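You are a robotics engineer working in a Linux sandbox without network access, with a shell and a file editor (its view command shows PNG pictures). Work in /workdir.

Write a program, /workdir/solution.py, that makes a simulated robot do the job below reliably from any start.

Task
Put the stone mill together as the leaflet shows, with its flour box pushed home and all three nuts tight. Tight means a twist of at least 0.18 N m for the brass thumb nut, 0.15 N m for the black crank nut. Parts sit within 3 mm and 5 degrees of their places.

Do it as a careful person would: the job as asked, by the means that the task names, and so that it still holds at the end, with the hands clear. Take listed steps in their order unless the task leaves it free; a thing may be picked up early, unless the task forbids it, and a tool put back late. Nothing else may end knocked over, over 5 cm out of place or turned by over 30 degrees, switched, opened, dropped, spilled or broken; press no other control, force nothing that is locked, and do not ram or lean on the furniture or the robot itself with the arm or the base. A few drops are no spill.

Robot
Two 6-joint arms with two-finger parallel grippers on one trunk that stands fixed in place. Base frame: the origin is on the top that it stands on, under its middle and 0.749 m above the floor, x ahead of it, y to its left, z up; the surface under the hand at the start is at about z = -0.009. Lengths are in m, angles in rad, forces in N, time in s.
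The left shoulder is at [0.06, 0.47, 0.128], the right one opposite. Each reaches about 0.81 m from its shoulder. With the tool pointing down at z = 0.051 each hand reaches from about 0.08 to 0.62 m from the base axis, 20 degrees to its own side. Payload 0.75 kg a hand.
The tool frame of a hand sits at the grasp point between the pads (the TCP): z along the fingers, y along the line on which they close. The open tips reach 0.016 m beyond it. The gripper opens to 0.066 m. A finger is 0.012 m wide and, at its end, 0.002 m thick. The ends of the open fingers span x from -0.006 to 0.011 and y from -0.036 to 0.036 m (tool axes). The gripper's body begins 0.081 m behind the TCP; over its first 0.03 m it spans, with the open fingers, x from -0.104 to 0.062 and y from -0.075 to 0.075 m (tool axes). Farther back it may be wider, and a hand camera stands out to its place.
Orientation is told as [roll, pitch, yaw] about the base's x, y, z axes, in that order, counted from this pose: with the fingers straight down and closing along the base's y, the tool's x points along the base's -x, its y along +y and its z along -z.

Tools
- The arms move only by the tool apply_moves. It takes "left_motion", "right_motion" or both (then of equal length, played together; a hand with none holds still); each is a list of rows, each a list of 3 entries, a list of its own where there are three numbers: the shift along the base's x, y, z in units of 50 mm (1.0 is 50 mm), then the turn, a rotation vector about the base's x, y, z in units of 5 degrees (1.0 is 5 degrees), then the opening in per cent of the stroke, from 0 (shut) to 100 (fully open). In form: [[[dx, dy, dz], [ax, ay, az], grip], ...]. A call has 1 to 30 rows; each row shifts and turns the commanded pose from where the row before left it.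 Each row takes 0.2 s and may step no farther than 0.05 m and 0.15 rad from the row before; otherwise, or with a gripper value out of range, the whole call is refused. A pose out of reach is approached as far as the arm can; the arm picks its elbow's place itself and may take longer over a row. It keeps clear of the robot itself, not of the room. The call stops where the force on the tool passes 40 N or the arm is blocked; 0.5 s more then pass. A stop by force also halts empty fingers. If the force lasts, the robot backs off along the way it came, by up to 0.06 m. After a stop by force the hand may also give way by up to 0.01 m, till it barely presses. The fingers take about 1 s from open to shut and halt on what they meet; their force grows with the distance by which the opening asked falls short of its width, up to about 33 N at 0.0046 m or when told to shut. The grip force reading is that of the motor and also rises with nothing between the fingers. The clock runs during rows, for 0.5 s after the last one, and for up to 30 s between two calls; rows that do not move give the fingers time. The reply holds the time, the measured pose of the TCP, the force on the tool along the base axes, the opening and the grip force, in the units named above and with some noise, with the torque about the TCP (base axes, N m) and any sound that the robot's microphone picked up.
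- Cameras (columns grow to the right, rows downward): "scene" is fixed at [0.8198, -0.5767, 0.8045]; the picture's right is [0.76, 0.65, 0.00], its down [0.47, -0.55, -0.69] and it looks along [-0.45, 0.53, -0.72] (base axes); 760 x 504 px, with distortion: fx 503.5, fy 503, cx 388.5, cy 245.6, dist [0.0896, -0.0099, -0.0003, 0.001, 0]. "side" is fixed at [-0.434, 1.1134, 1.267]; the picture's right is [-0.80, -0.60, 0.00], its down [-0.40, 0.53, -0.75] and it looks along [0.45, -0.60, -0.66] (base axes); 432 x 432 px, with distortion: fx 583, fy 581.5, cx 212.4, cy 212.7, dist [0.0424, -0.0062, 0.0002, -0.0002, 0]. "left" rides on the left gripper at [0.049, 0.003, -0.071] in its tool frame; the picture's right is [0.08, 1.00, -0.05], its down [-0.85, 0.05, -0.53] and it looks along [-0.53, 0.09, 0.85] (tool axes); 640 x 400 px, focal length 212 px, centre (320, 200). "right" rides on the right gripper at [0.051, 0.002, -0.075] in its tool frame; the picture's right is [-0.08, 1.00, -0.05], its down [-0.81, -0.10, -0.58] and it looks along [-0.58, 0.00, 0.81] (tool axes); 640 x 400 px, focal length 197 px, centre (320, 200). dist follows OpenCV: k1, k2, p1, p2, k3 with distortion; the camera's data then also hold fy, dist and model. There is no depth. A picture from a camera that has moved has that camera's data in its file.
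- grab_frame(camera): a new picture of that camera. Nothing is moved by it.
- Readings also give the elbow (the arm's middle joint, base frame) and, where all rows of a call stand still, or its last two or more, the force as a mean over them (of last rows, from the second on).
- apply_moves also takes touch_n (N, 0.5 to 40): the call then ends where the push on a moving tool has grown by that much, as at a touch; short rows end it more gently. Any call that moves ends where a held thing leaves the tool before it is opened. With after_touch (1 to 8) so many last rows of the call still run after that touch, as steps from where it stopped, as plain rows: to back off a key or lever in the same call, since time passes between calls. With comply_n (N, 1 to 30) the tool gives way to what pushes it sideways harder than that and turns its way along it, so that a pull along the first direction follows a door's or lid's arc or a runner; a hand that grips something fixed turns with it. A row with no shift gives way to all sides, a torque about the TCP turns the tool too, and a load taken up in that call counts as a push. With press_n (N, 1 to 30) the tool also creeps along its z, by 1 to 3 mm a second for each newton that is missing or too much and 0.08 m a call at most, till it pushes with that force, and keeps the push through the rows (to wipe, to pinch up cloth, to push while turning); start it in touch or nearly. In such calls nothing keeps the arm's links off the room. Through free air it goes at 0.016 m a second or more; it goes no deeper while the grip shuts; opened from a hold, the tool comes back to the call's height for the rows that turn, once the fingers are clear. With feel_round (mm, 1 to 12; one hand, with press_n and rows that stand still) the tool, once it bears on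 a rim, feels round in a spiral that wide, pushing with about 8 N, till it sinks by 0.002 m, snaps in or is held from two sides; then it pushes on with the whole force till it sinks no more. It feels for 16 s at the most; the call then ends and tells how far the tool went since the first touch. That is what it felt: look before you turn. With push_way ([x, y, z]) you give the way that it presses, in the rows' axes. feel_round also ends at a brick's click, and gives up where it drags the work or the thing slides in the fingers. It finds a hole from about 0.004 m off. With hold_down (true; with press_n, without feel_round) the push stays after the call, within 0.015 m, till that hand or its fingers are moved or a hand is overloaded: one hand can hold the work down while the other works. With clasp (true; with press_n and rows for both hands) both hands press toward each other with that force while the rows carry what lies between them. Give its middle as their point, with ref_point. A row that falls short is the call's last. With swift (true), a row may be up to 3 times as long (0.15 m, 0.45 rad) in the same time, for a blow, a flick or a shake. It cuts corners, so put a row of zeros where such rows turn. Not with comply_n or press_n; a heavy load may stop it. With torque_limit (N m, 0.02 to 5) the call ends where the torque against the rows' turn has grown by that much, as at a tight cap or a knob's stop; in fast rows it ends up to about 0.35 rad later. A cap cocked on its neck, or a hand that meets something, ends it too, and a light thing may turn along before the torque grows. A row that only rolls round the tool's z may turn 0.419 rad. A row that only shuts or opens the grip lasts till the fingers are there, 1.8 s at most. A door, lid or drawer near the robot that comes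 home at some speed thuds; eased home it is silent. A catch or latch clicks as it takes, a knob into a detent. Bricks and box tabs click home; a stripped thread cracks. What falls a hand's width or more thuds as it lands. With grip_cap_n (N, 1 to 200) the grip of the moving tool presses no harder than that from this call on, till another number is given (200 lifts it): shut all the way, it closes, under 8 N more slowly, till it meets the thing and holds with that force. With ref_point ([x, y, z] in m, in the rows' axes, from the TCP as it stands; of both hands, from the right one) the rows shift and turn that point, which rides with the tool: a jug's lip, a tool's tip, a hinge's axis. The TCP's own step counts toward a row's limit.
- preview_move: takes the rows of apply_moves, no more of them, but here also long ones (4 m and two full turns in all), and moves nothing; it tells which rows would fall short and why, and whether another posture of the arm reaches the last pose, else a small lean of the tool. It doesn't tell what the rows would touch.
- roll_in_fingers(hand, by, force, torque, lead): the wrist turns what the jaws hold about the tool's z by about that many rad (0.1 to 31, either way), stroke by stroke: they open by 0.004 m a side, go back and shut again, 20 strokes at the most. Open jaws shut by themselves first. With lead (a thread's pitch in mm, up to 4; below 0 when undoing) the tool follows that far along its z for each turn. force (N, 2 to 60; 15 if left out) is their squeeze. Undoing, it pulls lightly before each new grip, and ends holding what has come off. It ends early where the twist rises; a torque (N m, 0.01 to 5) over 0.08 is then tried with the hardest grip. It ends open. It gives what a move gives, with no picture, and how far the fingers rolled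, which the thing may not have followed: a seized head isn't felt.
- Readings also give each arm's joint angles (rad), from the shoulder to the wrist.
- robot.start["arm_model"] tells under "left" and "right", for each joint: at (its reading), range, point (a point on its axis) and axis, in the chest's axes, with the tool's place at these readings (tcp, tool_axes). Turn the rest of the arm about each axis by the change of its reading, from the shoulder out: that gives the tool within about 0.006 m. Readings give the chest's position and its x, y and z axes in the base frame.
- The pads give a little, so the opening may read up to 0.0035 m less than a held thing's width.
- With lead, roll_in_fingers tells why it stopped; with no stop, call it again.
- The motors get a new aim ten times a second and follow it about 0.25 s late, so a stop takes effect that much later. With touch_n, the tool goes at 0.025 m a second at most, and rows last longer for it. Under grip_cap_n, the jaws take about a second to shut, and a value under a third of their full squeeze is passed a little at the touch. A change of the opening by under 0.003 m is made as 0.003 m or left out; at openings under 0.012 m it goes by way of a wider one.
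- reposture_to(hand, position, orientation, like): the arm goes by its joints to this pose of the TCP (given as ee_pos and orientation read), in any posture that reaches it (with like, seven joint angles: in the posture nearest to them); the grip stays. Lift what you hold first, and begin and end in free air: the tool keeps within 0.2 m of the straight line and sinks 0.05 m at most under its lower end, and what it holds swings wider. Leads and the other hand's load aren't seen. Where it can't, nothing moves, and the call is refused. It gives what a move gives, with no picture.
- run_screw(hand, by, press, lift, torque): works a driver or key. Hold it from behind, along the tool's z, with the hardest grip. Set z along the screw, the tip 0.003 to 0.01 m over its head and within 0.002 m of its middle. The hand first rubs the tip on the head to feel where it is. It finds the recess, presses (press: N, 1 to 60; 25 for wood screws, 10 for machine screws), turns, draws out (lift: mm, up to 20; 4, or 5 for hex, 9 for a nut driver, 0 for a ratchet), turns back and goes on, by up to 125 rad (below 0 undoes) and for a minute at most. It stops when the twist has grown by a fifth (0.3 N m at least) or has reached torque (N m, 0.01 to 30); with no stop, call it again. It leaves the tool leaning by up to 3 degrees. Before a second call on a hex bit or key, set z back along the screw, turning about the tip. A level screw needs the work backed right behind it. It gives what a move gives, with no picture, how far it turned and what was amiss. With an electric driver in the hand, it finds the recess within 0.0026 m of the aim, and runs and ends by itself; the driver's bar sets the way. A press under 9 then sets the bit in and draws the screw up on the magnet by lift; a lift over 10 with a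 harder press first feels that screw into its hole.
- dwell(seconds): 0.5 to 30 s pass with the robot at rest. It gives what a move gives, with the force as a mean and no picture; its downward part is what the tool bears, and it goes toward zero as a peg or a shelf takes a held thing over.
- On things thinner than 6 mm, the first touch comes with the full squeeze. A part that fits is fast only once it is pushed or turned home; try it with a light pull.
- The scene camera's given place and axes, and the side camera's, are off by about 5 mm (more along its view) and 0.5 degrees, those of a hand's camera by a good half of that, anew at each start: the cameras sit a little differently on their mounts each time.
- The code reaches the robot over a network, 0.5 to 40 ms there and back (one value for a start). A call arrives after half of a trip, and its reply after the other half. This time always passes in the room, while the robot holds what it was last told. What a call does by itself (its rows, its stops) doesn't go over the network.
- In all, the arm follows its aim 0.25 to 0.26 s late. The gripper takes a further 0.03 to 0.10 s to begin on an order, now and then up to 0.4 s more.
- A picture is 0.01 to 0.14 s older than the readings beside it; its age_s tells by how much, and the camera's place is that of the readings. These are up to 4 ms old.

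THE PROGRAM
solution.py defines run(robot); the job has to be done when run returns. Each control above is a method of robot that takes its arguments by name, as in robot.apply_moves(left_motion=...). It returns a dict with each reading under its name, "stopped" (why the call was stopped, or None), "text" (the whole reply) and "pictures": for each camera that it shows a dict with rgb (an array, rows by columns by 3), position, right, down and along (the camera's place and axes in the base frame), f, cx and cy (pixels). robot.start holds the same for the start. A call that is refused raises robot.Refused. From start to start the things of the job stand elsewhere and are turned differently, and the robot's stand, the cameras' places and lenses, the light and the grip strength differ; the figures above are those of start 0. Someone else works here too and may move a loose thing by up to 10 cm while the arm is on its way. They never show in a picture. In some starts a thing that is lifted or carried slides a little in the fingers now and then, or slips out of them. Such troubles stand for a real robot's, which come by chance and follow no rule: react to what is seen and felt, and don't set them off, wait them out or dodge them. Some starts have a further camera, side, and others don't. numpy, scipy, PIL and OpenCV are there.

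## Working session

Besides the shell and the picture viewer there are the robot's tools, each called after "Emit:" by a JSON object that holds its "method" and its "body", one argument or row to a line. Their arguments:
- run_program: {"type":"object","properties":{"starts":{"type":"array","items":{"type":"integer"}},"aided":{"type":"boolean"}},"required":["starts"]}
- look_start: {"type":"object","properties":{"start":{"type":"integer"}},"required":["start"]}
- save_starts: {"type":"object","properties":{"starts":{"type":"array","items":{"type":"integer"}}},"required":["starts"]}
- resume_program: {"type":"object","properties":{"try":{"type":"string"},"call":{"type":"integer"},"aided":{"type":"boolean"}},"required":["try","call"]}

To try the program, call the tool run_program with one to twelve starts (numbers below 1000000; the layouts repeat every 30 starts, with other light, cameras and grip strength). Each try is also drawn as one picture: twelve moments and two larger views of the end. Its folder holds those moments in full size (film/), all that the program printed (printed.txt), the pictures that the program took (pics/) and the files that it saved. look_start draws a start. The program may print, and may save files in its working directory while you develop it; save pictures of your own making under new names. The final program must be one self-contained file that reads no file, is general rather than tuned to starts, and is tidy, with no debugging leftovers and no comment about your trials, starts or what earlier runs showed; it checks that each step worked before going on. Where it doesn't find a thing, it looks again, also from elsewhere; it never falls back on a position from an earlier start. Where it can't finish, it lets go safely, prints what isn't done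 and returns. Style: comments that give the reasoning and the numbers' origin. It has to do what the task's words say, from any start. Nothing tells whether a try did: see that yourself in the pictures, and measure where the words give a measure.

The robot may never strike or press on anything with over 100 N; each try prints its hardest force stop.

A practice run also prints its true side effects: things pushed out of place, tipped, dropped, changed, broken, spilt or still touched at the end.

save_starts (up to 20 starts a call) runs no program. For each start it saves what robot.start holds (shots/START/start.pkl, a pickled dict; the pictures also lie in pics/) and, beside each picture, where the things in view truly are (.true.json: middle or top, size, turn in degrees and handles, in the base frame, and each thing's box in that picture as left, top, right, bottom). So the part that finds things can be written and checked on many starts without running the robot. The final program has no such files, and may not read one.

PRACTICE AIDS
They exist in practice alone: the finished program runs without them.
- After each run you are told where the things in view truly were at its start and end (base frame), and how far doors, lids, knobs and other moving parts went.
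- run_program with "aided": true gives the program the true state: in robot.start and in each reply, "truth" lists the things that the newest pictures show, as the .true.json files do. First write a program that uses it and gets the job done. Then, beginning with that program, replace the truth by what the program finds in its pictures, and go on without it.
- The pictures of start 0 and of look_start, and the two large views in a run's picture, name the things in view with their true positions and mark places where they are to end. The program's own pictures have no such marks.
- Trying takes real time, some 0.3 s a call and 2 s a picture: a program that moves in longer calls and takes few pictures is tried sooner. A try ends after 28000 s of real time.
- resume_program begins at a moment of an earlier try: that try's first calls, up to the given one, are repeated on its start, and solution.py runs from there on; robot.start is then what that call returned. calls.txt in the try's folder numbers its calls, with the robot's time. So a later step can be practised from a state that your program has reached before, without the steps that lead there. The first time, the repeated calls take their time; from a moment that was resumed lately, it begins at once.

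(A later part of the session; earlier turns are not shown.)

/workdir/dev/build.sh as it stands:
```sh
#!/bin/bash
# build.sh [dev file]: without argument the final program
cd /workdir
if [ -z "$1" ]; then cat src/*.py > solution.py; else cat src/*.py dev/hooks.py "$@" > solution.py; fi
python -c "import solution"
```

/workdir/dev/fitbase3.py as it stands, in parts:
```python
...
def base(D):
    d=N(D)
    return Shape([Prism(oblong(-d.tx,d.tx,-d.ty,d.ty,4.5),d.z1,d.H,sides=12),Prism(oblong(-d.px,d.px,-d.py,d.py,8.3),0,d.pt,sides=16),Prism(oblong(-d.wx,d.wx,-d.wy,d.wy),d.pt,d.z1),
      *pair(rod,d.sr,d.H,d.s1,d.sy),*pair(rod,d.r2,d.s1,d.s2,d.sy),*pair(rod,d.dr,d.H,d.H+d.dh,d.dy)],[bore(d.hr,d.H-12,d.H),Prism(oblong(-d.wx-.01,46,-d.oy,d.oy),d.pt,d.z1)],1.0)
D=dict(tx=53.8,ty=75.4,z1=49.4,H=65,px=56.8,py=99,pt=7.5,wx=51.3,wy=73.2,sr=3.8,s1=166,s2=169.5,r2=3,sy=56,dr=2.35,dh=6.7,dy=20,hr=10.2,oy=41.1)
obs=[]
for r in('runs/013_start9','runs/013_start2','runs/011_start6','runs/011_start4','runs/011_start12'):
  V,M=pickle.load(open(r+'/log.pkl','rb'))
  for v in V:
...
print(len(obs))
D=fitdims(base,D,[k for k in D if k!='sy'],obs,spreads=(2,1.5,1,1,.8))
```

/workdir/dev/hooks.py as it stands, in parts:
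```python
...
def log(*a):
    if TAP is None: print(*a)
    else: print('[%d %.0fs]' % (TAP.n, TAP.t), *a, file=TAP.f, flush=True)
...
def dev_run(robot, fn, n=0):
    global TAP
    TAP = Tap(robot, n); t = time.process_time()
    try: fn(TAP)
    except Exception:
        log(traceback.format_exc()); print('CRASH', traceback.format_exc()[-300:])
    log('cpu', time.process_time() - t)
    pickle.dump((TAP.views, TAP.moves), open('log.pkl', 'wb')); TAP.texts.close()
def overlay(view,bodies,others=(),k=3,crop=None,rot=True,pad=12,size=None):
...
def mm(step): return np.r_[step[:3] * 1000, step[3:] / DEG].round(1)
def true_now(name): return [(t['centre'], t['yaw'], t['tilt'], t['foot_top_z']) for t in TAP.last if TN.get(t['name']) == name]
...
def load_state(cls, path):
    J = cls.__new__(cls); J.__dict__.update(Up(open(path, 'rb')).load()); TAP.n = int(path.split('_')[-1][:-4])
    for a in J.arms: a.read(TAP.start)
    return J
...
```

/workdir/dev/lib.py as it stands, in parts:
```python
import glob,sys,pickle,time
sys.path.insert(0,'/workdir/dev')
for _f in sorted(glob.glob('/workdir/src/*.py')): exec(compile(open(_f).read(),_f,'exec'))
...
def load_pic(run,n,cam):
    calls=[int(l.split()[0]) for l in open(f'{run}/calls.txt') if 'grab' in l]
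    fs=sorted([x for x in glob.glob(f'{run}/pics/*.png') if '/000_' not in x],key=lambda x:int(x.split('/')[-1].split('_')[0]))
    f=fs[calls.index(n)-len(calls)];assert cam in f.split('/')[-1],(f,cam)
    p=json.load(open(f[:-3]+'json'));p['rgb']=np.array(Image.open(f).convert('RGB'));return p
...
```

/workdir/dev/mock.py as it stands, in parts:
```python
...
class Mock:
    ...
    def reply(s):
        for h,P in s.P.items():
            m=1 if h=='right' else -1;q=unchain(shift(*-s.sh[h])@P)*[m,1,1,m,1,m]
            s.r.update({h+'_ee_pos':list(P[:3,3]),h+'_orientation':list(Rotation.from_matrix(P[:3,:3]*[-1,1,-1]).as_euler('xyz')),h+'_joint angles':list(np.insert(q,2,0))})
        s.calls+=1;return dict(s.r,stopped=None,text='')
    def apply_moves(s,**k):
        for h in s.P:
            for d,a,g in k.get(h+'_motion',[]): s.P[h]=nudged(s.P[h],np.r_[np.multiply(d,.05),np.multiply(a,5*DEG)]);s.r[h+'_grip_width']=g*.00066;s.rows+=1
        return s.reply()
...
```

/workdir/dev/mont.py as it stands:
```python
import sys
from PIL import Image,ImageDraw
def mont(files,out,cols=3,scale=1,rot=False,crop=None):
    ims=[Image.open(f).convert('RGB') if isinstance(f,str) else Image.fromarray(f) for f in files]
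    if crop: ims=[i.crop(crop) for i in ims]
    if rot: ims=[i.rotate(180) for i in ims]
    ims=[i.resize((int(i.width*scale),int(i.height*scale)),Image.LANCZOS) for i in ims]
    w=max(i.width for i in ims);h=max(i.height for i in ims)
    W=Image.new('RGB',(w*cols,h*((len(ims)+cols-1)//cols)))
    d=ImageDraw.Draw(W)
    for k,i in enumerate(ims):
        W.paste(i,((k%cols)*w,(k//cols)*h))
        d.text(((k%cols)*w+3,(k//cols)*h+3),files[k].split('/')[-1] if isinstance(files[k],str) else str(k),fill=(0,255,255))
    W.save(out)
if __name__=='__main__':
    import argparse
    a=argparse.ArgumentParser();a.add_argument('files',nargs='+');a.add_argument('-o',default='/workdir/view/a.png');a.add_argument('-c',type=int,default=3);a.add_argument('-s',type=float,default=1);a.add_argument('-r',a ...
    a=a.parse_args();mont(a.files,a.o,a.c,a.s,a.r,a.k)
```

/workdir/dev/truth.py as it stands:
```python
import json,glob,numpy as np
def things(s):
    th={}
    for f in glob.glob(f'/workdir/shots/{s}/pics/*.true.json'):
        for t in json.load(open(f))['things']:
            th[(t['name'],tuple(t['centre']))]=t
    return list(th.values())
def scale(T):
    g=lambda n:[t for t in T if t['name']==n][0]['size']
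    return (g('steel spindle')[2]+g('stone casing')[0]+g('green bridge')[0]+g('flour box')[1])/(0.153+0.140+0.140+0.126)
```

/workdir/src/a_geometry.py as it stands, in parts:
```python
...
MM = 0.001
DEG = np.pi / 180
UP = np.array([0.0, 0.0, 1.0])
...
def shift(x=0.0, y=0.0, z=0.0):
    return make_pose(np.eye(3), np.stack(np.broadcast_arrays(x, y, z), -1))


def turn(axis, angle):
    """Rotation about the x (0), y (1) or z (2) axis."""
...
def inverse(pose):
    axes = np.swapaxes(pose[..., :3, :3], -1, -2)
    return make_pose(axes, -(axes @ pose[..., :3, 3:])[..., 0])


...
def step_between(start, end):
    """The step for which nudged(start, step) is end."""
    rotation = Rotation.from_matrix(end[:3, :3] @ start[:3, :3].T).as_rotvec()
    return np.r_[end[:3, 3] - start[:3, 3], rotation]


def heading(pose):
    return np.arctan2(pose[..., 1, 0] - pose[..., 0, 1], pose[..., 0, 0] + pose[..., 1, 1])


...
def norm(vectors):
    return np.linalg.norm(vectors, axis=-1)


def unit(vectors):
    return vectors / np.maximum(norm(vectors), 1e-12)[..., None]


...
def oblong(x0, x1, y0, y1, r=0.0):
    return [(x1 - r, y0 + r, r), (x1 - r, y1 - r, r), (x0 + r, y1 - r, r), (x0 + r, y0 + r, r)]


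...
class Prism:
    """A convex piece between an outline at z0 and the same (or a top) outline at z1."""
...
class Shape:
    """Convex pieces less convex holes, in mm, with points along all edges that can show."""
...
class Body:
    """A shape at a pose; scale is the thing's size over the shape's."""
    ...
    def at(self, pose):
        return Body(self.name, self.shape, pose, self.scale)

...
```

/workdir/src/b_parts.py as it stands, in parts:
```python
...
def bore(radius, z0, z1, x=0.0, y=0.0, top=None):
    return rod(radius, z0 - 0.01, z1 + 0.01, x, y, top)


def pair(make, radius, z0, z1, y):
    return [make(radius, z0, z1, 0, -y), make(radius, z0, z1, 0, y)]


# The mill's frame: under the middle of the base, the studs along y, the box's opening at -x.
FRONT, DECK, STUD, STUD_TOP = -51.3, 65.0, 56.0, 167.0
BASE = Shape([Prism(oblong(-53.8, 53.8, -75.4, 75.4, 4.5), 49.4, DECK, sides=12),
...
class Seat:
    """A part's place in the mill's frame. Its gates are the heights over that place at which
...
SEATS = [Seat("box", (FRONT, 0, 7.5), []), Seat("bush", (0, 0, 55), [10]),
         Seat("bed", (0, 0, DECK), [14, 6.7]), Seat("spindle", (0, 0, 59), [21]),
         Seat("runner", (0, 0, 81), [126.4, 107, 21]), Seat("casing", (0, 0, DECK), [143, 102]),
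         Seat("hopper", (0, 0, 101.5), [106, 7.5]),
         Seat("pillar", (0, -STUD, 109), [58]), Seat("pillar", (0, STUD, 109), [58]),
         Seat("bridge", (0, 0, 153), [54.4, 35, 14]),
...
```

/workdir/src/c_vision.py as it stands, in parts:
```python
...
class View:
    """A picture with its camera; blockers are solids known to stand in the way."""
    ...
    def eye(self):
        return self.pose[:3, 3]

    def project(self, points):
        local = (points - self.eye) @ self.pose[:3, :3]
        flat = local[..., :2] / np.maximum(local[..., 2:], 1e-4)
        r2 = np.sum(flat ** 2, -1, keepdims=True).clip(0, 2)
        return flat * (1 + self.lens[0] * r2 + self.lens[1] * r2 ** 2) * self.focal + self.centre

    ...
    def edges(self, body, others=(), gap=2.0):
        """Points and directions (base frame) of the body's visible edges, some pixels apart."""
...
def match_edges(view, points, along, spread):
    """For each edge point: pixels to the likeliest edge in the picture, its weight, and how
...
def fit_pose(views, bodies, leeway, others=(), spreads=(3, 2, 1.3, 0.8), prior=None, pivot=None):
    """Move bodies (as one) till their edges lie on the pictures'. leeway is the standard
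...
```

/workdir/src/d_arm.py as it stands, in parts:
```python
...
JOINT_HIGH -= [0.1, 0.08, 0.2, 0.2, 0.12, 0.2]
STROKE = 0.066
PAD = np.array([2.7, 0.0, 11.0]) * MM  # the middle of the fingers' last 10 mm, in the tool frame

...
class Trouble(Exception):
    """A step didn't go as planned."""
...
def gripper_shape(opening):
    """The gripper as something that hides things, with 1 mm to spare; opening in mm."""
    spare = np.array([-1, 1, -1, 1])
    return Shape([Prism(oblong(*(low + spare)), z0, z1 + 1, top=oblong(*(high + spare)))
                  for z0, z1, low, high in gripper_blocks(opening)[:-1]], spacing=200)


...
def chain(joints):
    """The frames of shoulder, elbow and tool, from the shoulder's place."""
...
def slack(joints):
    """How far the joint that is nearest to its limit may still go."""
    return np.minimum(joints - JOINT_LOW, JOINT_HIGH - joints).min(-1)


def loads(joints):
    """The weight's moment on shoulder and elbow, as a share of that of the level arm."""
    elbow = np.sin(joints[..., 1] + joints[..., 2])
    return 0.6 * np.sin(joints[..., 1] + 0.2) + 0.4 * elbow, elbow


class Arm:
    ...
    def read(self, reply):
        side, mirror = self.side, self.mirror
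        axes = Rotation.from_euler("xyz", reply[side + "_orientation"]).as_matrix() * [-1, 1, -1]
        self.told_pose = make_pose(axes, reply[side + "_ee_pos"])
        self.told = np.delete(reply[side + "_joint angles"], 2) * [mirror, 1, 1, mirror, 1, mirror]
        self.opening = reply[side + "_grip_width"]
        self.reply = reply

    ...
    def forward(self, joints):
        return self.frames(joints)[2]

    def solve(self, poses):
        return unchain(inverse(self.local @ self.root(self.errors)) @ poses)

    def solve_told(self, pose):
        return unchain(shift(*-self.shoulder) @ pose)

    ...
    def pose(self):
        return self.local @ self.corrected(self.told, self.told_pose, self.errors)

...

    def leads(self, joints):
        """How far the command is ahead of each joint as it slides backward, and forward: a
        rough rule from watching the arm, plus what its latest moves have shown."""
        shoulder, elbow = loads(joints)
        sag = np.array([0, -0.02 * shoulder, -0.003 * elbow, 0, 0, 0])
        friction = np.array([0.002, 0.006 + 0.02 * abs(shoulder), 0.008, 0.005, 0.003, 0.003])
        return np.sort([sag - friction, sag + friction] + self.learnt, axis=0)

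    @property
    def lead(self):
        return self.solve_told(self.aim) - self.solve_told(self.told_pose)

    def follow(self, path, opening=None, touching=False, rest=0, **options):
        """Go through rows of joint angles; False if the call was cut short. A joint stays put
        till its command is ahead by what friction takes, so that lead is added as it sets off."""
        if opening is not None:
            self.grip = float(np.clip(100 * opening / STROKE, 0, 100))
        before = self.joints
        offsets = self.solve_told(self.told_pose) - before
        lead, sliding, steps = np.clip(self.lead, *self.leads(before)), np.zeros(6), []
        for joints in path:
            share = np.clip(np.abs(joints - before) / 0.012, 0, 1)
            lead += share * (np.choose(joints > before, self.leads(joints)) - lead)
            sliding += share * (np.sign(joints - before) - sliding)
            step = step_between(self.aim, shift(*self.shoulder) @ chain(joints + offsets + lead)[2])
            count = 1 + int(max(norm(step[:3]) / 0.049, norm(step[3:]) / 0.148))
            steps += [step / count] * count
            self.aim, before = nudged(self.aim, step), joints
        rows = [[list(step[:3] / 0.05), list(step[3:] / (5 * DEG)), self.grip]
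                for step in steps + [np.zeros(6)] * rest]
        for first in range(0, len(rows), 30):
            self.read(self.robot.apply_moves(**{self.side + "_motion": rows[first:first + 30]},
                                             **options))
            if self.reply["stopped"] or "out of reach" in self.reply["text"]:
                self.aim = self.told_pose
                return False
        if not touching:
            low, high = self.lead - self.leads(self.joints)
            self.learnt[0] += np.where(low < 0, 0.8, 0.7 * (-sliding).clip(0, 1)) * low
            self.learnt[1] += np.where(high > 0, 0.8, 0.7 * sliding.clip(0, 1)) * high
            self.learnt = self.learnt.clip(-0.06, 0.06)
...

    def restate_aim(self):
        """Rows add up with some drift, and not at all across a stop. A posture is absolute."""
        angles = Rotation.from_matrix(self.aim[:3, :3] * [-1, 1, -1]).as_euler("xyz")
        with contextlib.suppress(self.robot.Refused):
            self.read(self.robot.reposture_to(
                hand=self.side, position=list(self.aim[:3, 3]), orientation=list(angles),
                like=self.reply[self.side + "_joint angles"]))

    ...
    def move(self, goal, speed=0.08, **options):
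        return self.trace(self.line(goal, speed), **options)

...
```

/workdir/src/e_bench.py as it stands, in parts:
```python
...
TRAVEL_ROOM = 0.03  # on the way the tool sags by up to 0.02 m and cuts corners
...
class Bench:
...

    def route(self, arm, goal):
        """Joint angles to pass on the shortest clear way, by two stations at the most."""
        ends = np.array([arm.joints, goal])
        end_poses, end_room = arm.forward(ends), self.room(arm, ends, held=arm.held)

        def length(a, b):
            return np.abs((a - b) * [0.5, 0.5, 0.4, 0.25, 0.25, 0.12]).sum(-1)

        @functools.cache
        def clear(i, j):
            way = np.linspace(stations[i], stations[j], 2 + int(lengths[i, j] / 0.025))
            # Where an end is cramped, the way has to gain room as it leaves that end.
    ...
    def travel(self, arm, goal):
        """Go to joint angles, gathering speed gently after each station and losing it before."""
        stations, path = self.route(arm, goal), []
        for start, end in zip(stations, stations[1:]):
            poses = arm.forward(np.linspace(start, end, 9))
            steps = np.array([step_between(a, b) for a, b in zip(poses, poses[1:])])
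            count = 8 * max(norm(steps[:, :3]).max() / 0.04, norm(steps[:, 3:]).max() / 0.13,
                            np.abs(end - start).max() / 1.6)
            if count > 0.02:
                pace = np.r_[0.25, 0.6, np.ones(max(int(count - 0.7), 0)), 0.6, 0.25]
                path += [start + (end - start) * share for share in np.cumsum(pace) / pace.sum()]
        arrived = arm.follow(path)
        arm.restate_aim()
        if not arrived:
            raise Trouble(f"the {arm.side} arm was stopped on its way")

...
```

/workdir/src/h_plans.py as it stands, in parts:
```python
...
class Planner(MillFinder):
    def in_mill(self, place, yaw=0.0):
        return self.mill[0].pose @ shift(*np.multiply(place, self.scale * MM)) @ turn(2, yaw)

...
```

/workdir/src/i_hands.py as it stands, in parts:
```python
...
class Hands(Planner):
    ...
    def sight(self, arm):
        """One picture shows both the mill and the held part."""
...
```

```bash
cd /workdir && python - <<'E'
s=open('src/b_parts.py').read()
a=s.index('FRONT, DECK');b=s.index('KNOB =')
s=s[:a]+'''FRONT, DECK, STUD = -51.5, 65.0, 56.0
BASE = Shape([Prism(oblong(-54, 54, -75.7, 75.7, 4.5), 49.4, DECK, sides=12),
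              Prism(oblong(-57, 57, -99.1, 99.1, 8.3), 0, 7.5, sides=16),
              Prism(oblong(FRONT, -FRONT, -73.3, 73.3), 7.5, 49.4),
              *pair(rod, 3.8, DECK, 166.5, STUD), *pair(rod, 3.1, 166.5, 169.5, STUD),
              *pair(rod, 2.2, DECK, DECK + 6, 20)],
             [bore(10, DECK - 12, DECK), Prism(oblong(FRONT - 0.01, 46, -41.2, 41.2), 7.5, 49.4)],
             spacing=1.5)
'''+s[b:]
open('src/b_parts.py','w').write(s)
E
cat > /tmp/t.py <<'E'
import sys;sys.path.insert(0,'/workdir/dev')
from lib import *
for r in('runs/013_start9','runs/013_start2','runs/011_start6','runs/011_start4','runs/011_start12'):
 V,M=pickle.load(open(r+'/log.pkl','rb'))
 for side in('left','right'):
  obs=[]
  for v in V:
    if not v['mill'] or v['side']!=side:continue
    P,sc=V[-1]['mill'][0][1:]
    if P[0,0]<0:P=P@turn(2,np.pi)
    b=Body('base',BASE,P,sc);w=View(load_pic(r,v['n'],v['side']),v['pose'],[Body('g',gripper_shape(round(v['opening']*1000)),v['tool'])])
    if len(w.edges(b)[0])<200:continue
    f=fit_pose([w],[b],[.01]*3+[.03]*3,spreads=(6,4,3,2,1))
    if f.support>.55:obs.append((w,b.at(f.pose)))
  x=np.zeros(4)
  for it in range(3):
    H=np.eye(4);g=np.zeros(4)
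    for w,b in obs:
        w.focal=np.ones(2)*w.picture['f']*(1+x[0]);w.lens=(x[1],0);w.centre=np.array([319.5,199.5])+x[2:]*100
        b.pose=fit_pose([w],[b],[.01]*3+[.03]*3,spreads=(1.5,1)).pose
        P,A=w.edges(b);m,wt,sl=match_edges(w,P,A,1);px=w.project(P);ac=unit(w.project(P+1e-4*A)-px)[:,::-1]*[1,-1];u=px-w.centre;r2=(u**2).sum(1)/w.focal[0]**2
        J=np.c_[(u*ac).sum(1),(u*ac).sum(1)*r2.clip(0,2),ac*100,sl,np.cross(P-b.pose[:3,3],sl)];A=(J.T*wt)@J;bb=(J.T*wt)@m;X=np.linalg.solve(A[4:,4:],np.c_[A[4:,:4],bb[4:]]);H+=A[:4,:4]-A[:4,4:]@X[:,:4];g+=bb[:4]-A[:4,4:]@X[:,4]
    x+=np.linalg.solve(H,g)
  print(r,side,len(obs),round(obs[0][0].picture['f'],1),x*100,np.sqrt(np.diag(np.linalg.inv(H)))*100)
E
python /tmp/t.py
```

```text
runs/013_start9 left 20 199.6 [-0.24 -0.36  0.23  0.11] [0.13 0.12 0.22 0.25]
runs/013_start9 right 10 213.7 [ 0.2   1.02 -1.45  0.19] [0.21 0.49 0.4  0.9 ]
runs/013_start2 left 10 177.2 [-0.4  -1.4   0.42  0.66] [0.33 0.55 0.54 1.01]
runs/013_start2 right 13 183.4 [ 0.44 -0.32 -0.71  2.26] [0.21 0.15 0.5  0.5 ]
runs/011_start6 left 27 188.7 [ 0.19  0.07 -0.43 -0.11] [0.14 0.07 0.19 0.21]
runs/011_start6 right 26 193.4 [ 0.19 -0.01 -1.24  0.43] [0.14 0.1  0.22 0.25]
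runs/011_start4 left 22 183.6 [ 0.42  0.25  0.94 -0.75] [0.16 0.09 0.19 0.24]
runs/011_start4 right 29 188.2 [-0.33 -0.07  0.53  0.57] [0.12 0.06 0.2  0.22]
runs/011_start12 left 20 184.5 [ 0.06 -0.13 -0.35  0.56] [0.16 0.14 0.22 0.3 ]
runs/011_start12 right 19 208.4 [0.52 0.1  1.46 0.45] [0.14 0.1  0.2  0.26]
```

```bash
cd /workdir && python - <<'E'
s=open('src/d_arm.py').read()
a=s.index('    def leads(self');b=s.index('    def restate_aim')
s=s[:a]+'''    def leads(self, joints):
        """How far the command is ahead of each joint as it slides backward, and forward: a
        rough rule from moving the joints to and fro, plus what this arm's moves have shown."""
        shoulder, elbow = loads(joints)
        sag = np.array([0, -0.026 * shoulder, -0.006 * elbow, 0, 0, 0])
        friction = np.array([0.003, 0.004 + 0.02 * abs(shoulder), 0.01, 0.003, 0.005, 0.003])
        return np.sort([sag - friction, sag + friction] + self.learnt, axis=0)

    @property
    def lead(self):
        return self.solve_told(self.aim) - self.solve_told(self.told_pose)

    def follow(self, path, opening=None, touching=False, rest=0, **options):
        """Go through rows of joint angles; False if the call was cut short. A joint stays put
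        till its command is ahead by what friction takes, so that lead is added as it sets off.
        The motors count in steps of 0.0015 rad; less than that isn't worth setting off for."""
        if opening is not None:
            self.grip = float(np.clip(100 * opening / STROKE, 0, 100))
        before = self.joints
        offsets = self.solve_told(self.told_pose) - before
        lead, sliding, aims = np.clip(self.lead, *self.leads(before)), np.zeros(6), []
        for joints in path:
            share = np.clip(np.abs(joints - before) / 0.002, 0, 1)
            lead += share * (np.choose(joints > before, self.leads(joints)) - lead)
            sliding += share * (np.sign(joints - before) - sliding)
            aims.append(shift(*self.shoulder) @ chain(joints + offsets + lead)[2])
            before = joints
        arrived = self.command(aims, rest, **options)
        if arrived and not touching:
            misses = self.lead - self.leads(self.joints)
            self.learnt += LEARNING * np.clip([-sliding, sliding], 0, 1) * misses.clip(-0.02, 0.02)
            self.learnt = self.learnt.clip(-LEARNING / 20, LEARNING / 20)
        return arrived

    def command(self, aims, rest=0, **options):
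        """Pass the commanded pose through aims, then stand still for some rows."""
        steps = []
        for aim in aims:
            step = step_between(self.aim, aim)
            count = 1 + int(max(norm(step[:3]) / 0.049, norm(step[3:]) / 0.148))
            steps += [step / count] * count
            self.aim = aim
        rows = [[list(step[:3] / 0.05), list(step[3:] / (5 * DEG)), self.grip]
                for step in steps + [np.zeros(6)] * rest]
        for first in range(0, len(rows), 30):
            self.read(self.robot.apply_moves(**{self.side + "_motion": rows[first:first + 30]},
                                             **options))
            if self.reply["stopped"] or "out of reach" in self.reply["text"]:
                self.aim = self.told_pose
                return False
        return True

'''+s[b:]
s=s.replace('''STROKE = 0.066
''','''LEARNING = np.array([0.2, 0.7, 0.3, 0.12, 0.15, 0.12])  # less where the lead is mostly chance
STROKE = 0.066
''')
open('src/d_arm.py','w').write(s)
s=open('src/e_bench.py').read()
s=s.replace('''    def route(self, arm, goal):
        """Joint angles to pass on the shortest clear way, by two stations at the most."""
        ends = np.array([arm.joints, goal])
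''','''    def way_out(self, arm, joints):
        """Joint angles, 0.01 m apart, on the roomiest straight way out into free air."""
        pose, ways = arm.forward(joints), []
        inward = unit((arm.shoulder - pose[:3, 3]) * [1, 1, 0])
        for way in unit(np.array([UP, -pose[:3, 2], UP + inward, 0.2 * UP + inward])):
            path = arm.solve(shift(*np.outer(way, np.arange(0, 0.2, 0.01))) @ pose)
            room = np.where(slack(path) > -0.1, self.room(arm, path, held=arm.held), 0)
            last = np.argmax(room.clip(None, TRAVEL_ROOM))
            if room[0] >= TRAVEL_ROOM:
                return path[:1]
            crowding = np.exp(-room[:last + 1] / 0.004).sum() + 100 * (TRAVEL_ROOM - room[last]).clip(0)
            ways.append((crowding, path[:last + 1]))
        return min(ways, key=lambda way: way[0])[1]

    def route(self, arm, start, goal):
        """Joint angles to pass on the shortest clear way, by two stations at the most."""
        ends = np.array([start, goal])
''')
s=s.replace('''        stations, path = self.route(arm, goal), []
''','''        leaving, arriving = self.way_out(arm, arm.joints), self.way_out(arm, goal)[::-1]
        stations, path = self.route(arm, leaving[-1], arriving[0]), [*leaving[1:]]
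''').replace('''        if not arrived:
            raise Trouble(f"the {arm.side} arm was stopped''','''        if not arrived or len(arriving) > 1 and not arm.follow(arriving):
            raise Trouble(f"the {arm.side} arm was stopped''')
open('src/e_bench.py','w').write(s)
s=open('src/b_parts.py').read()
a=s.index('SEATS =');b=s.index('LANE =')
s=s[:a]+'''SEATS = [Seat("box", (FRONT, 0, 7.5), []), Seat("bush", (0, 0, 53), [12]),
         Seat("bed", (0, 0, DECK), [12, 6]), Seat("spindle", (0, 0, 59), [18]),
         Seat("runner", (0, 0, 81), [126.4, 107, 21]), Seat("casing", (0, 0, DECK), [143, 104.5]),
         Seat("hopper", (0, 0, 101.5), [106, 7.5]),
         Seat("pillar", (0, -STUD, 109), [60.5]), Seat("pillar", (0, STUD, 109), [60.5]),
         Seat("bridge", (0, 0, 153), [54.4, 35, 16.5]),
         Seat("thumb nut", (0, -STUD, 163), [6.5]), Seat("thumb nut", (0, STUD, 163), [6.5]),
         Seat("crank", (0, 0, 188), [19.4, 12], -np.pi / 2), Seat("crank nut", (0, 0, 200), [7.4])]
'''+s[b:]
open('src/b_parts.py','w').write(s)
E
cat > dev/x_one.py <<'E'
def main(tap):
    J = load_state(Hands, '/workdir/runs/013_start9/state_109.pkl'); arm = J.arms[0]; arm.learnt *= 0; rng = np.random.default_rng(1)
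    seat = SEATS[1]; goal = J.in_mill(seat.place); goal = goal @ turn(2, heading(inverse(goal) @ arm.pose @ arm.held.pose))
    tool = lambda h: shift(z=h) @ goal @ inverse(arm.held.pose)
    err = lambda: mm(step_between(goal, arm.pose @ arm.held.pose))
    h = 12 * MM * J.scale
    for k in range(10):
        off = shift(*unit(rng.normal(size=2)) * [0, 0, 0, 0, 2, 2, 2, 3, 3, 3][k] * MM)
        arm.move(shift(z=.02) @ arm.pose); arm.restate_aim(); arm.move(tool(h + .02)); J.sight(arm); log('--- off', off[:2, 3] * 1000)
        for d in (12, 7, 4, 1.5):
            arm.move(off @ tool(h + d * MM), .03); log('   ', d, err())
        arm.move(off @ tool(h - .004), .02, touching=True); log('through', err(), arm.reply[arm.side + '_wrist_force'])
        if err()[2] > h * 1000 - 2.5:
            arm.command([], 3, press_n=[4, 8][k % 2], feel_round=4, push_way=[0, 0, -1]); arm.aim = arm.told_pose; log('felt', err(), arm.reply['text'].split('\n')[0][:300])
        else:
            arm.move(tool(-.003), .02, touching=True); log('down', err(), arm.reply[arm.side + '_wrist_force'])
        J.sight(arm); log('seen', err(), true_now(seat.name))
def run(robot): dev_run(robot, main)
E
python dev/mock.py && dev/build.sh dev/x_one.py
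```

```text
[-0.   -0.56  1.7  -0.    1.7  -0.  ] 2 6
[-0.   -0.56  1.7   0.    1.7  -0.  ] 6 20
```

Emit:
{"method": "resume_program", "body": {
  "try": "013_start9",
  "call": 109,
  "aided": true
}}

```text
start 9: the program ran to its end; ended at 423 s after 110 calls; force stops 0; side effects: mill bush is still touched; picture: runs/017_start9/film.png
truly, at the start (base frame, m): flour box middle [0.537, -0.044, 0.018], turned -131.0 degrees; brass bush middle [0.269, -0.05, 0.011], turned 40.0 degrees; grey bed stone middle [0.243, 0.338, 0.007], turned 28.0 degrees; steel spindle middle [0.414, -0.052, 0.073], turned -78.0 degrees; beige runner stone middle [0.205, 0.006, 0.008], turned 102.0 degrees; stone casing middle [0.51, 0.169, 0.02], turned -33.0 degrees; wooden hopper middle [0.186, 0.156, 0.02], turned 12.0 degrees; black pillar middle [0.301, 0.287, 0.02], turned 70.0 degrees; black pillar middle [0.087, 0.264, 0.02], turned 178.0 degrees; green bridge middle [0.206, -0.117, 0.004], turned 105.0 degrees; orange crank middle [0.453, -0.318, 0.024], turned 117.0 degrees; brass thumb nut middle [0.203, -0.229, 0.006], turned -21.0 degrees; brass thumb nut middle [0.108, -0.023, 0.006], turned 10.0 degrees; black crank nut middle [0.262, 0.466, 0.008], turned 48.0 degrees; spindle block middle [0.414, -0.052, 0.012], turned -74.0 degrees
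truly, at the end (base frame, m): flour box middle [0.537, -0.044, 0.018], turned -131.0 degrees; brass bush middle [0.364, 0.127, 0.076], turned 68.0 degrees; grey bed stone middle [0.243, 0.338, 0.007], turned 28.0 degrees; steel spindle middle [0.414, -0.052, 0.073], turned -78.0 degrees; beige runner stone middle [0.205, 0.006, 0.008], turned 102.0 degrees; stone casing middle [0.51, 0.169, 0.02], turned -33.0 degrees; wooden hopper middle [0.186, 0.156, 0.02], turned 12.0 degrees; black pillar middle [0.301, 0.287, 0.02], turned 70.0 degrees; black pillar middle [0.087, 0.264, 0.02], turned 178.0 degrees; green bridge middle [0.206, -0.117, 0.004], turned 105.0 degrees; orange crank middle [0.453, -0.318, 0.024], turned 117.0 degrees; brass thumb nut middle [0.203, -0.229, 0.006], turned -21.0 degrees; brass thumb nut middle [0.108, -0.023, 0.006], turned 10.0 degrees; black crank nut middle [0.262, 0.466, 0.008], turned 48.0 degrees; spindle block middle [0.414, -0.052, 0.012], turned -74.0 degrees; leaflet middle [0.517, 0.493, 0.128], turned -73.0 degrees
```

```bash
cd /workdir; grep -v "anchor\|    12 \|    7 " runs/017*/out.log | cut -c1-330; grep feel runs/017*/texts.log | head -2
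```

```text
[113 308s]   hold sup 0.74 n 180 [-0.   0.   0.   0.1 -0.1  0. ] w 17.7
[113 308s] --- off [0. 0.]
[116 311s]     4 [ 0.2  0.3 14.7 -0.1  0.   0.2]
[117 312s]     1.5 [-0.3  0.5 12.  -0.   0.   0.1]
[118 312s] through [ 0.4 -0.7  9.8 -0.2 -0.3 -0.1] [4.0, -4.7, 14.3]
[119 329s]    STOP apply_moves stopped in row 3 (left hand): it sank and bears again, or is held from two sides; the commanded pose is now the measured one
[119 329s] felt [-2.3  0.9  4.3  0.9 -1.  -1. ] t: 328.7
[120 329s]   hold sup 0.74 n 154 [ 1.4 -0.2 -0.9  0.8  5.3  0.1] w 17.7
[120 329s] seen [-1.9  0.2  5.2 -4.6 -1.3 -0.7] [([0.361, 0.135, 0.068], 61.0, 6, [0.055, 0.08])]
[124 331s]   hold sup 0.74 n 171 [-0.1 -0.1 -0.2  0.2 -0.3 -0. ] w 17.7
[124 331s] --- off [ 0. -0.]
[127 334s]     4 [ 0.3  1.1 13.4  0.   0.3  0.1]
[128 334s]     1.5 [-0.7  0.3 13.2  0.   0.3  0.1]
[129 335s] through [-1.2 -0.2  7.5 -0.1  0.1  0.1] [1.5, -2.2, 6.3]
[130 337s] down [-1.6  0.   1.1  0.   0.2 -0.2] [0.5, -2.4, 14.5]
[131 337s]   hold sup 0.63 n 143 [ 0.8 -0.  -0.5 -0.1  1.4  0. ] w 17.7
[131 337s] seen [-1.4 -0.6  1.6 -1.4  0.7 -0.1] [([0.362, 0.134, 0.064], 62.0, 2, [0.052, 0.075])]
[135 339s]   hold sup 0.78 n 170 [-0.5  0.1  0.2 -0.  -1.  -0. ] w 17.7
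[135 339s] --- off [0. 0.]
[138 342s]     4 [-0.2 -0.6 15.3 -0.  -0.  -0.2]
[139 342s]     1.5 [-0.4  0.3 12.  -0.2 -0.1  0.2]
[140 343s] through [ 0.4 -0.3  9.9 -0.3 -0.1  0.2] [-2.5, 2.1, 5.8]
[141 351s]    STOP apply_moves stopped in row 3 (left hand): it sank and bears again, or is held from two sides; the commanded pose is now the measured one
[141 351s] felt [-2.   0.4  2.2 -0.8 -0.9  0.4] t: 350.6
[142 351s]   hold sup 0.69 n 145 [ 0.6  0.2 -0.3 -0.   2.1 -0. ] w 17.7
[142 351s] seen [-2.   0.2  2.7 -2.9 -0.3  0.6] [([0.361, 0.135, 0.065], 63.0, 4, [0.053, 0.077])]
[146 353s]   hold sup 0.73 n 168 [-0.3 -0.1  0.2  0.3 -0.5  0. ] w 17.7
[146 353s] --- off [-0.  0.]
[149 356s]     4 [-0.2 -0.5 14.7 -0.1 -0.1 -0.1]
[150 357s]     1.5 [ 0.4 -0.5 12.8 -0.  -0.2  0.2]
[151 358s] through [ 0.4 -0.6  9.9 -0.  -0.1  0.3] [2.2, -2.4, 9.2]
[152 369s]    STOP apply_moves stopped in row 3 (left hand): it sank and bears again, or is held from two sides; the commanded pose is now the measured one
[152 369s] felt [ 2.  -3.7  4.5 -1.9 -0.8 -0.9] t: 369.2
[153 369s]   hold sup 0.28 n 141 [-0.4 -0.4 -0.  -0.3  2.2  0.1] w 17.7
[153 369s] seen [ 2.4 -3.6  4.1 -4.2 -0.4 -1.2] [([0.365, 0.132, 0.073], 62.0, 3, [0.061, 0.084])]
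[157 372s]   hold sup 0.46 n 163 [-3.1  0.6 -0.5 -1.1 -5.2 -0.1] w 17.7
[157 372s] --- off [1.56 1.26]
[160 374s]     4 [ 1.8  1.3 15.4 -0.   0.  -0. ]
[161 375s]     1.5 [ 1.8  1.4 12.7 -0.1 -0.  -0.1]
[162 376s] through [ 1.   1.8  7.1 -0.  -0.1 -0. ] [3.4, -2.8, 5.7]
[163 377s] down [ 1.8 -0.8  4.1 -0.5 -0.5 -0.1] [2.5, -0.4, 16.5]
[164 377s]   hold sup 0.49 n 137 [ 0.6  0.2  0.9  0.6  5.3 -0.1] w 17.7
[164 377s] seen [ 2.  -1.3  3.3 -5.6 -0.9  0. ] [([0.365, 0.132, 0.073], 63.0, 4, [0.061, 0.084])]
[168 380s]   hold sup 0.58 n 155 [-1.4  0.3  1.3  0.3 -1.3 -0.1] w 17.7
[168 380s] --- off [0.1 2. ]
[171 382s]     4 [ 0.2  2.  14.1 -0.   0.3  0.2]
[172 383s]     1.5 [ 0.6  1.9 13.9  0.1 -0.2 -0.4]
[173 384s] through [ 0.4  0.8  8.4 -0.2  0.2 -0.2] [4.7, -5.1, 9.4]
[174 385s] down [ 4.2 -2.8  7.9 -1.  -0.8 -0.3] [3.9, -0.5, 18.8]
[175 385s]   hold sup 0.60 n 135 [ 0.8  0.1  0.3 -0.   2.  -0. ] w 17.7
[175 385s] seen [ 4.1 -3.4  7.5 -2.9 -0.8 -0.4] [([0.367, 0.128, 0.078], 63.0, 3, [0.066, 0.09])]
[179 388s]   hold sup 0.63 n 151 [-1.2 -0.   0.5  0.1 -1.8 -0. ] w 17.7
[179 388s] --- off [-1.95 -0.43]
[182 390s]     4 [-2.1 -0.  14.2  0.2 -0.1 -0.2]
[183 391s]     1.5 [-2.  -0.4 13.6  0.1 -0.2  0. ]
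[184 392s] through [-1.8  0.1 10.3 -0.3 -0.2  0.2] [2.7, -4.2, 5.5]
[185 399s]    STOP apply_moves stopped in row 3 (left hand): it sank and bears again, or is held from two sides; the commanded pose is now the measured one
[185 399s] felt [ 1.2  6.7  1.7 -1.3  0.  -0. ] t: 399.4
[186 399s]   hold sup 0.57 n 149 [-0.4  0.1  0.4 -0.5  0.7  0. ] w 17.7
[186 399s] seen [ 1.4  6.8  0.8 -1.8  1.1  0.1] [([0.365, 0.137, 0.073], 68.0, 2, [0.061, 0.084])]
[190 402s]   hold sup 0.62 n 153 [ 0.   0.   0.2  0.1 -0.  -0. ] w 17.7
[190 402s] --- off [-1.88  2.34]
[193 404s]     4 [-2.8  2.2 15.1 -0.1  0.2 -0.3]
[194 405s]     1.5 [-2.4  1.8 13.3 -0.1  0.1  0.1]
[195 406s] through [-0.8  2.8  8.  -0.  -0.1 -0. ] [1.7, -3.5, 10.8]
[196 407s] down [ 2.  -0.4  7.3 -0.7 -0.9 -0.1] [-0.3, 1.3, 15.1]
[197 407s]   hold sup 0.58 n 135 [ 0.4  0.1 -0.1 -0.3  0.9  0. ] w 17.7
[197 407s] seen [ 1.9 -0.7  7.5 -1.5 -1.  -0.3] [([0.365, 0.129, 0.079], 68.0, 4, [0.067, 0.091])]
[201 410s]   hold sup 0.65 n 153 [-0.4 -0.1  0.   0.3 -0.9  0. ] w 17.7
[201 410s] --- off [ 0.4  -2.97]
[204 412s]     4 [ 0.4 -2.6 15.6 -0.1  0.2  0.1]
[205 413s]     1.5 [ 0.7 -3.1 12.8 -0.1  0.2  0.1]
[206 414s] through [ 0.8 -2.9  7.7 -0.1  0.2  0.1] [2.6, -2.7, 5.2]
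[207 415s] down [ 2.9 -5.1  5.2 -1.1 -0.9 -0.3] [7.8, -11.6, 17.6]
[208 415s]   hold sup 0.44 n 130 [ 0.  -0.1  0.5 -0.4  1.3  0.1] w 17.7
[208 415s] seen [ 3.3 -4.8  4.6 -2.6 -0.5 -0.4] [([0.367, 0.125, 0.077], 69.0, 6, [0.065, 0.089])]
[212 418s]   hold sup 0.53 n 155 [-1.1  0.1 -0.3  0.1 -4.6 -0.1] w 17.7
[212 418s] --- off [-2.85 -0.94]
[215 420s]     4 [-2.3 -1.  16.2 -0.2 -0.1 -0.1]
[216 421s]     1.5 [-2.5 -1.1 12.4 -0.2 -0.  -0.2]
[217 422s] through [-2.8 -1.1  6.8 -0.2 -0.  -0.1] [3.1, -2.1, 5.2]
[218 423s] down [ 0.1 -2.9  4.  -0.9 -0.6 -1.2] [-1.9, -0.5, 12.2]
[219 423s]   hold sup 0.61 n 135 [-0.3  0.2 -0.   0.  -0.9 -0.1] w 17.7
[219 423s] seen [ 0.1 -2.6  4.1  0.2 -0.4 -1.1] [([0.364, 0.127, 0.076], 68.0, 3, [0.064, 0.088])]
[219 423s] cpu 3.2826390720000003
119 apply_moves {'left_motion': 3, 'press_n': 4, 'feel_round': 4, 'push_way': [0, 0, -1]} ['the left tool went since the first touch: [-0.0027, 0.0011, -0.0055]', 'stopped in row 3 (left hand): it sank and bears again, or is held from two sides; the commanded pose is now the measured one']
141 apply_moves {'left_motion': 3, 'press_n': 4, 'feel_round': 4, 'push_way': [0, 0, -1]} ['the left tool went since the first touch: [-0.0032, 0.0019, -0.0078]', 'stopped in row 3 (left hand): it sank and bears again, or is held from two sides; the commanded pose is now the measured one']
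```

```bash
cd /workdir; grep "anchor" runs/017*/out.log | cut -c1-100; ls runs/017*/ov | tr '\n' ' '; python dev/mont.py runs/017*/ov/01{13,20,31,53,57,75,86,90}hold.jpg -c 4 -s 1
```

```text
[113 308s]   anchor [-0.3 -0.1  0.6  0.  -0.2 -0. ]
[120 329s]   anchor [ 0.3  0.6 -0.3 -0.1  0.6  0.3]
[124 331s]   anchor [-0.5 -0.2  0.2  0.  -0.7 -0.2]
[131 337s]   anchor [ 0.3  0.2 -0.  -0.1  0.5  0.1]
[135 339s]   anchor [-0.6 -0.4 -0.1  0.  -0.5 -0.2]
[142 351s]   anchor [0.4 0.4 0.1 0.  0.6 0.2]
[146 353s]   anchor [-0.6 -0.   0.2  0.1 -0.4 -0.1]
[153 369s]   anchor [ 0.1 -0.2 -0.4 -0.1  0.1 -0.1]
[157 372s]   anchor [-0.6 -0.   0.3 -0.  -0.4  0. ]
[164 377s]   anchor [ 0.4  0.2 -0.   0.2  0.3  0. ]
[168 380s]   anchor [-0.4 -0.1  0.1 -0.2 -0.3 -0.1]
[175 385s]   anchor [-0.   0.1 -0.2  0.2  0.  -0.1]
[179 388s]   anchor [-0.1  0.1  0.3 -0.1 -0.1  0.1]
[186 399s]   anchor [ 0.5 -0.2 -0.6  0.1  0.6  0.2]
[190 402s]   anchor [-0.2  0.3  0.5 -0.1 -0.1 -0.1]
[197 407s]   anchor [-0.2  0.   0.1  0.2 -0.3 -0.1]
[201 410s]   anchor [-0.3 -0.2 -0.2 -0.2 -0.1 -0.1]
[208 415s]   anchor [ 0.3  0.5 -0.1 -0.1  0.   0.1]
[212 418s]   anchor [-0.3 -0.3 -0.  -0.  -0.1 -0. ]
[219 423s]   anchor [ 0.2 -0.1  0.   0.2  0.2  0. ]
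0113hold.jpg 0120hold.jpg 0124hold.jpg 0131hold.jpg 0135hold.jpg 0142hold.jpg 0146hold.jpg 0153hold.jpg 0157hold.jpg 0164hold.jpg 0168hold.jpg 0175hold.jpg 0179hold.jpg 0186hold.jpg 0190hold.jpg 0197hold.jpg 0201hold.jpg 0208hold.jpg 0212hold.jpg 0219hold.jpg 
```

View /workdir/view/a.png

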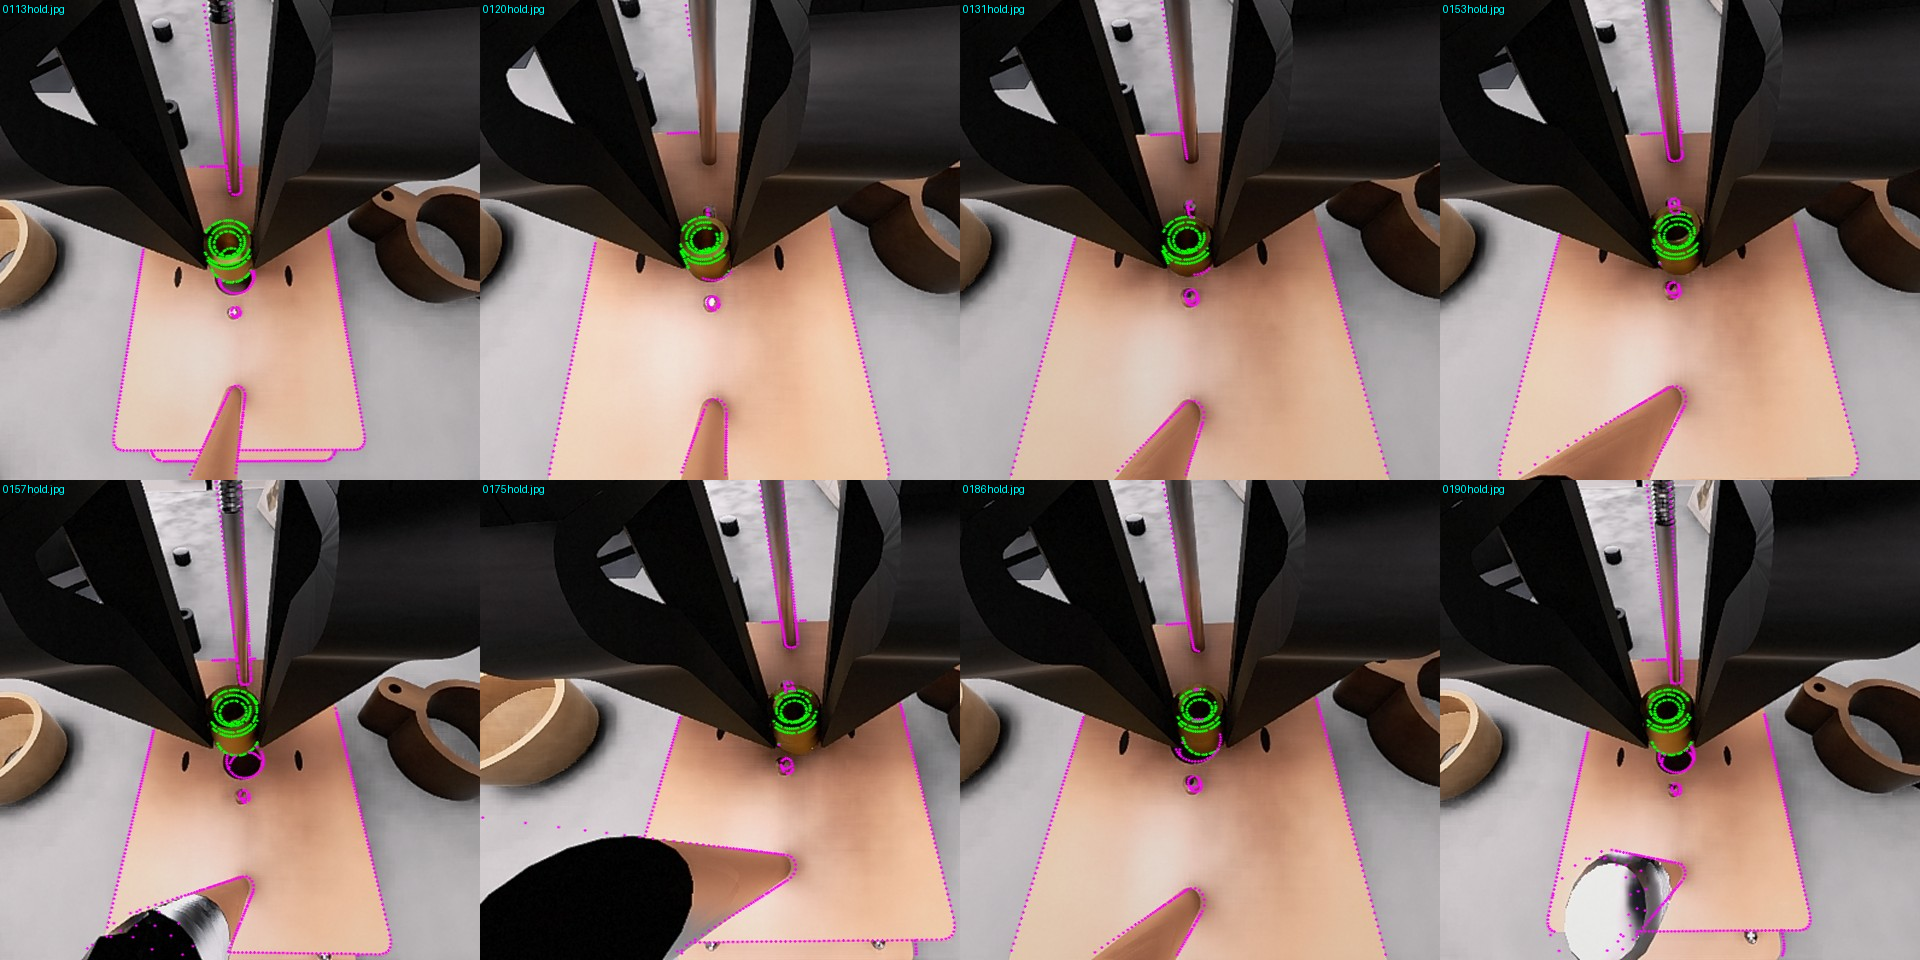

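```bash
cd /workdir && python - <<'E'
s=open('dev/fitbase3.py').read()
s=s.replace("oblong(-d.tx,d.tx,","oblong(-d.tx0,d.tx,").replace("oblong(-d.px,d.px,","oblong(-d.px0,d.px,").replace("oblong(-d.wx,d.wx,","oblong(-d.wx,d.wx1,").replace("D=dict(tx=53.8,","D=dict(tx0=54,px0=57,wx1=51.4,tx=54,")
s=s.replace("    if P[0,0]<0:P=P@turn(2,np.pi)\n","    if P[0,0]<0:P=P@turn(2,np.pi)\n").replace("spreads=(2,1.5,1,1,.8))","spreads=(3,3,2,2,1.5,1,1,.8))")
s=s.replace("for r in('runs/013_start9',","for r in('runs/017_start9','runs/013_start9',")
s+='''
obs.sort(key=lambda o:norm(o['views'][0].eye-o['pose'][:3,3]-[0,0,.05]))
L=[o for o in obs if unit(o['views'][0].eye-o['pose'][:3,3])[2]<.7]
mont([overlay(o['views'][0],[Body('b',base(D),o['pose'],o['scale'])],crop='auto',size=640) for o in [obs[25]]+L[:10:2]],'view/a.png',3)
'''
open('dev/fitbase3.py','w').write(s)
E
python dev/fitbase3.py
```

```text
139
support 0.773 0.624
tx0=52.24(0.03), px0=55.28(0.06), wx1=54.70(0.09), tx=57.02(0.04), ty=76.12(0.03), z1=49.64(0.09), H=65.43(0.08), px=59.84(0.08), py=100.03(0.06), pt=7.49(0.05), wx=49.51(0.06), wy=73.93(0.06), sr=3.90(0.01), s1=169.07(0.14), s2=171.13(0.14), r2=3.10(0.02), dr=2.60(0.03), dh=6.98(0.11), dy=20.18(0.04), hr=10.26(0.03), oy=41.47(0.06)
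```

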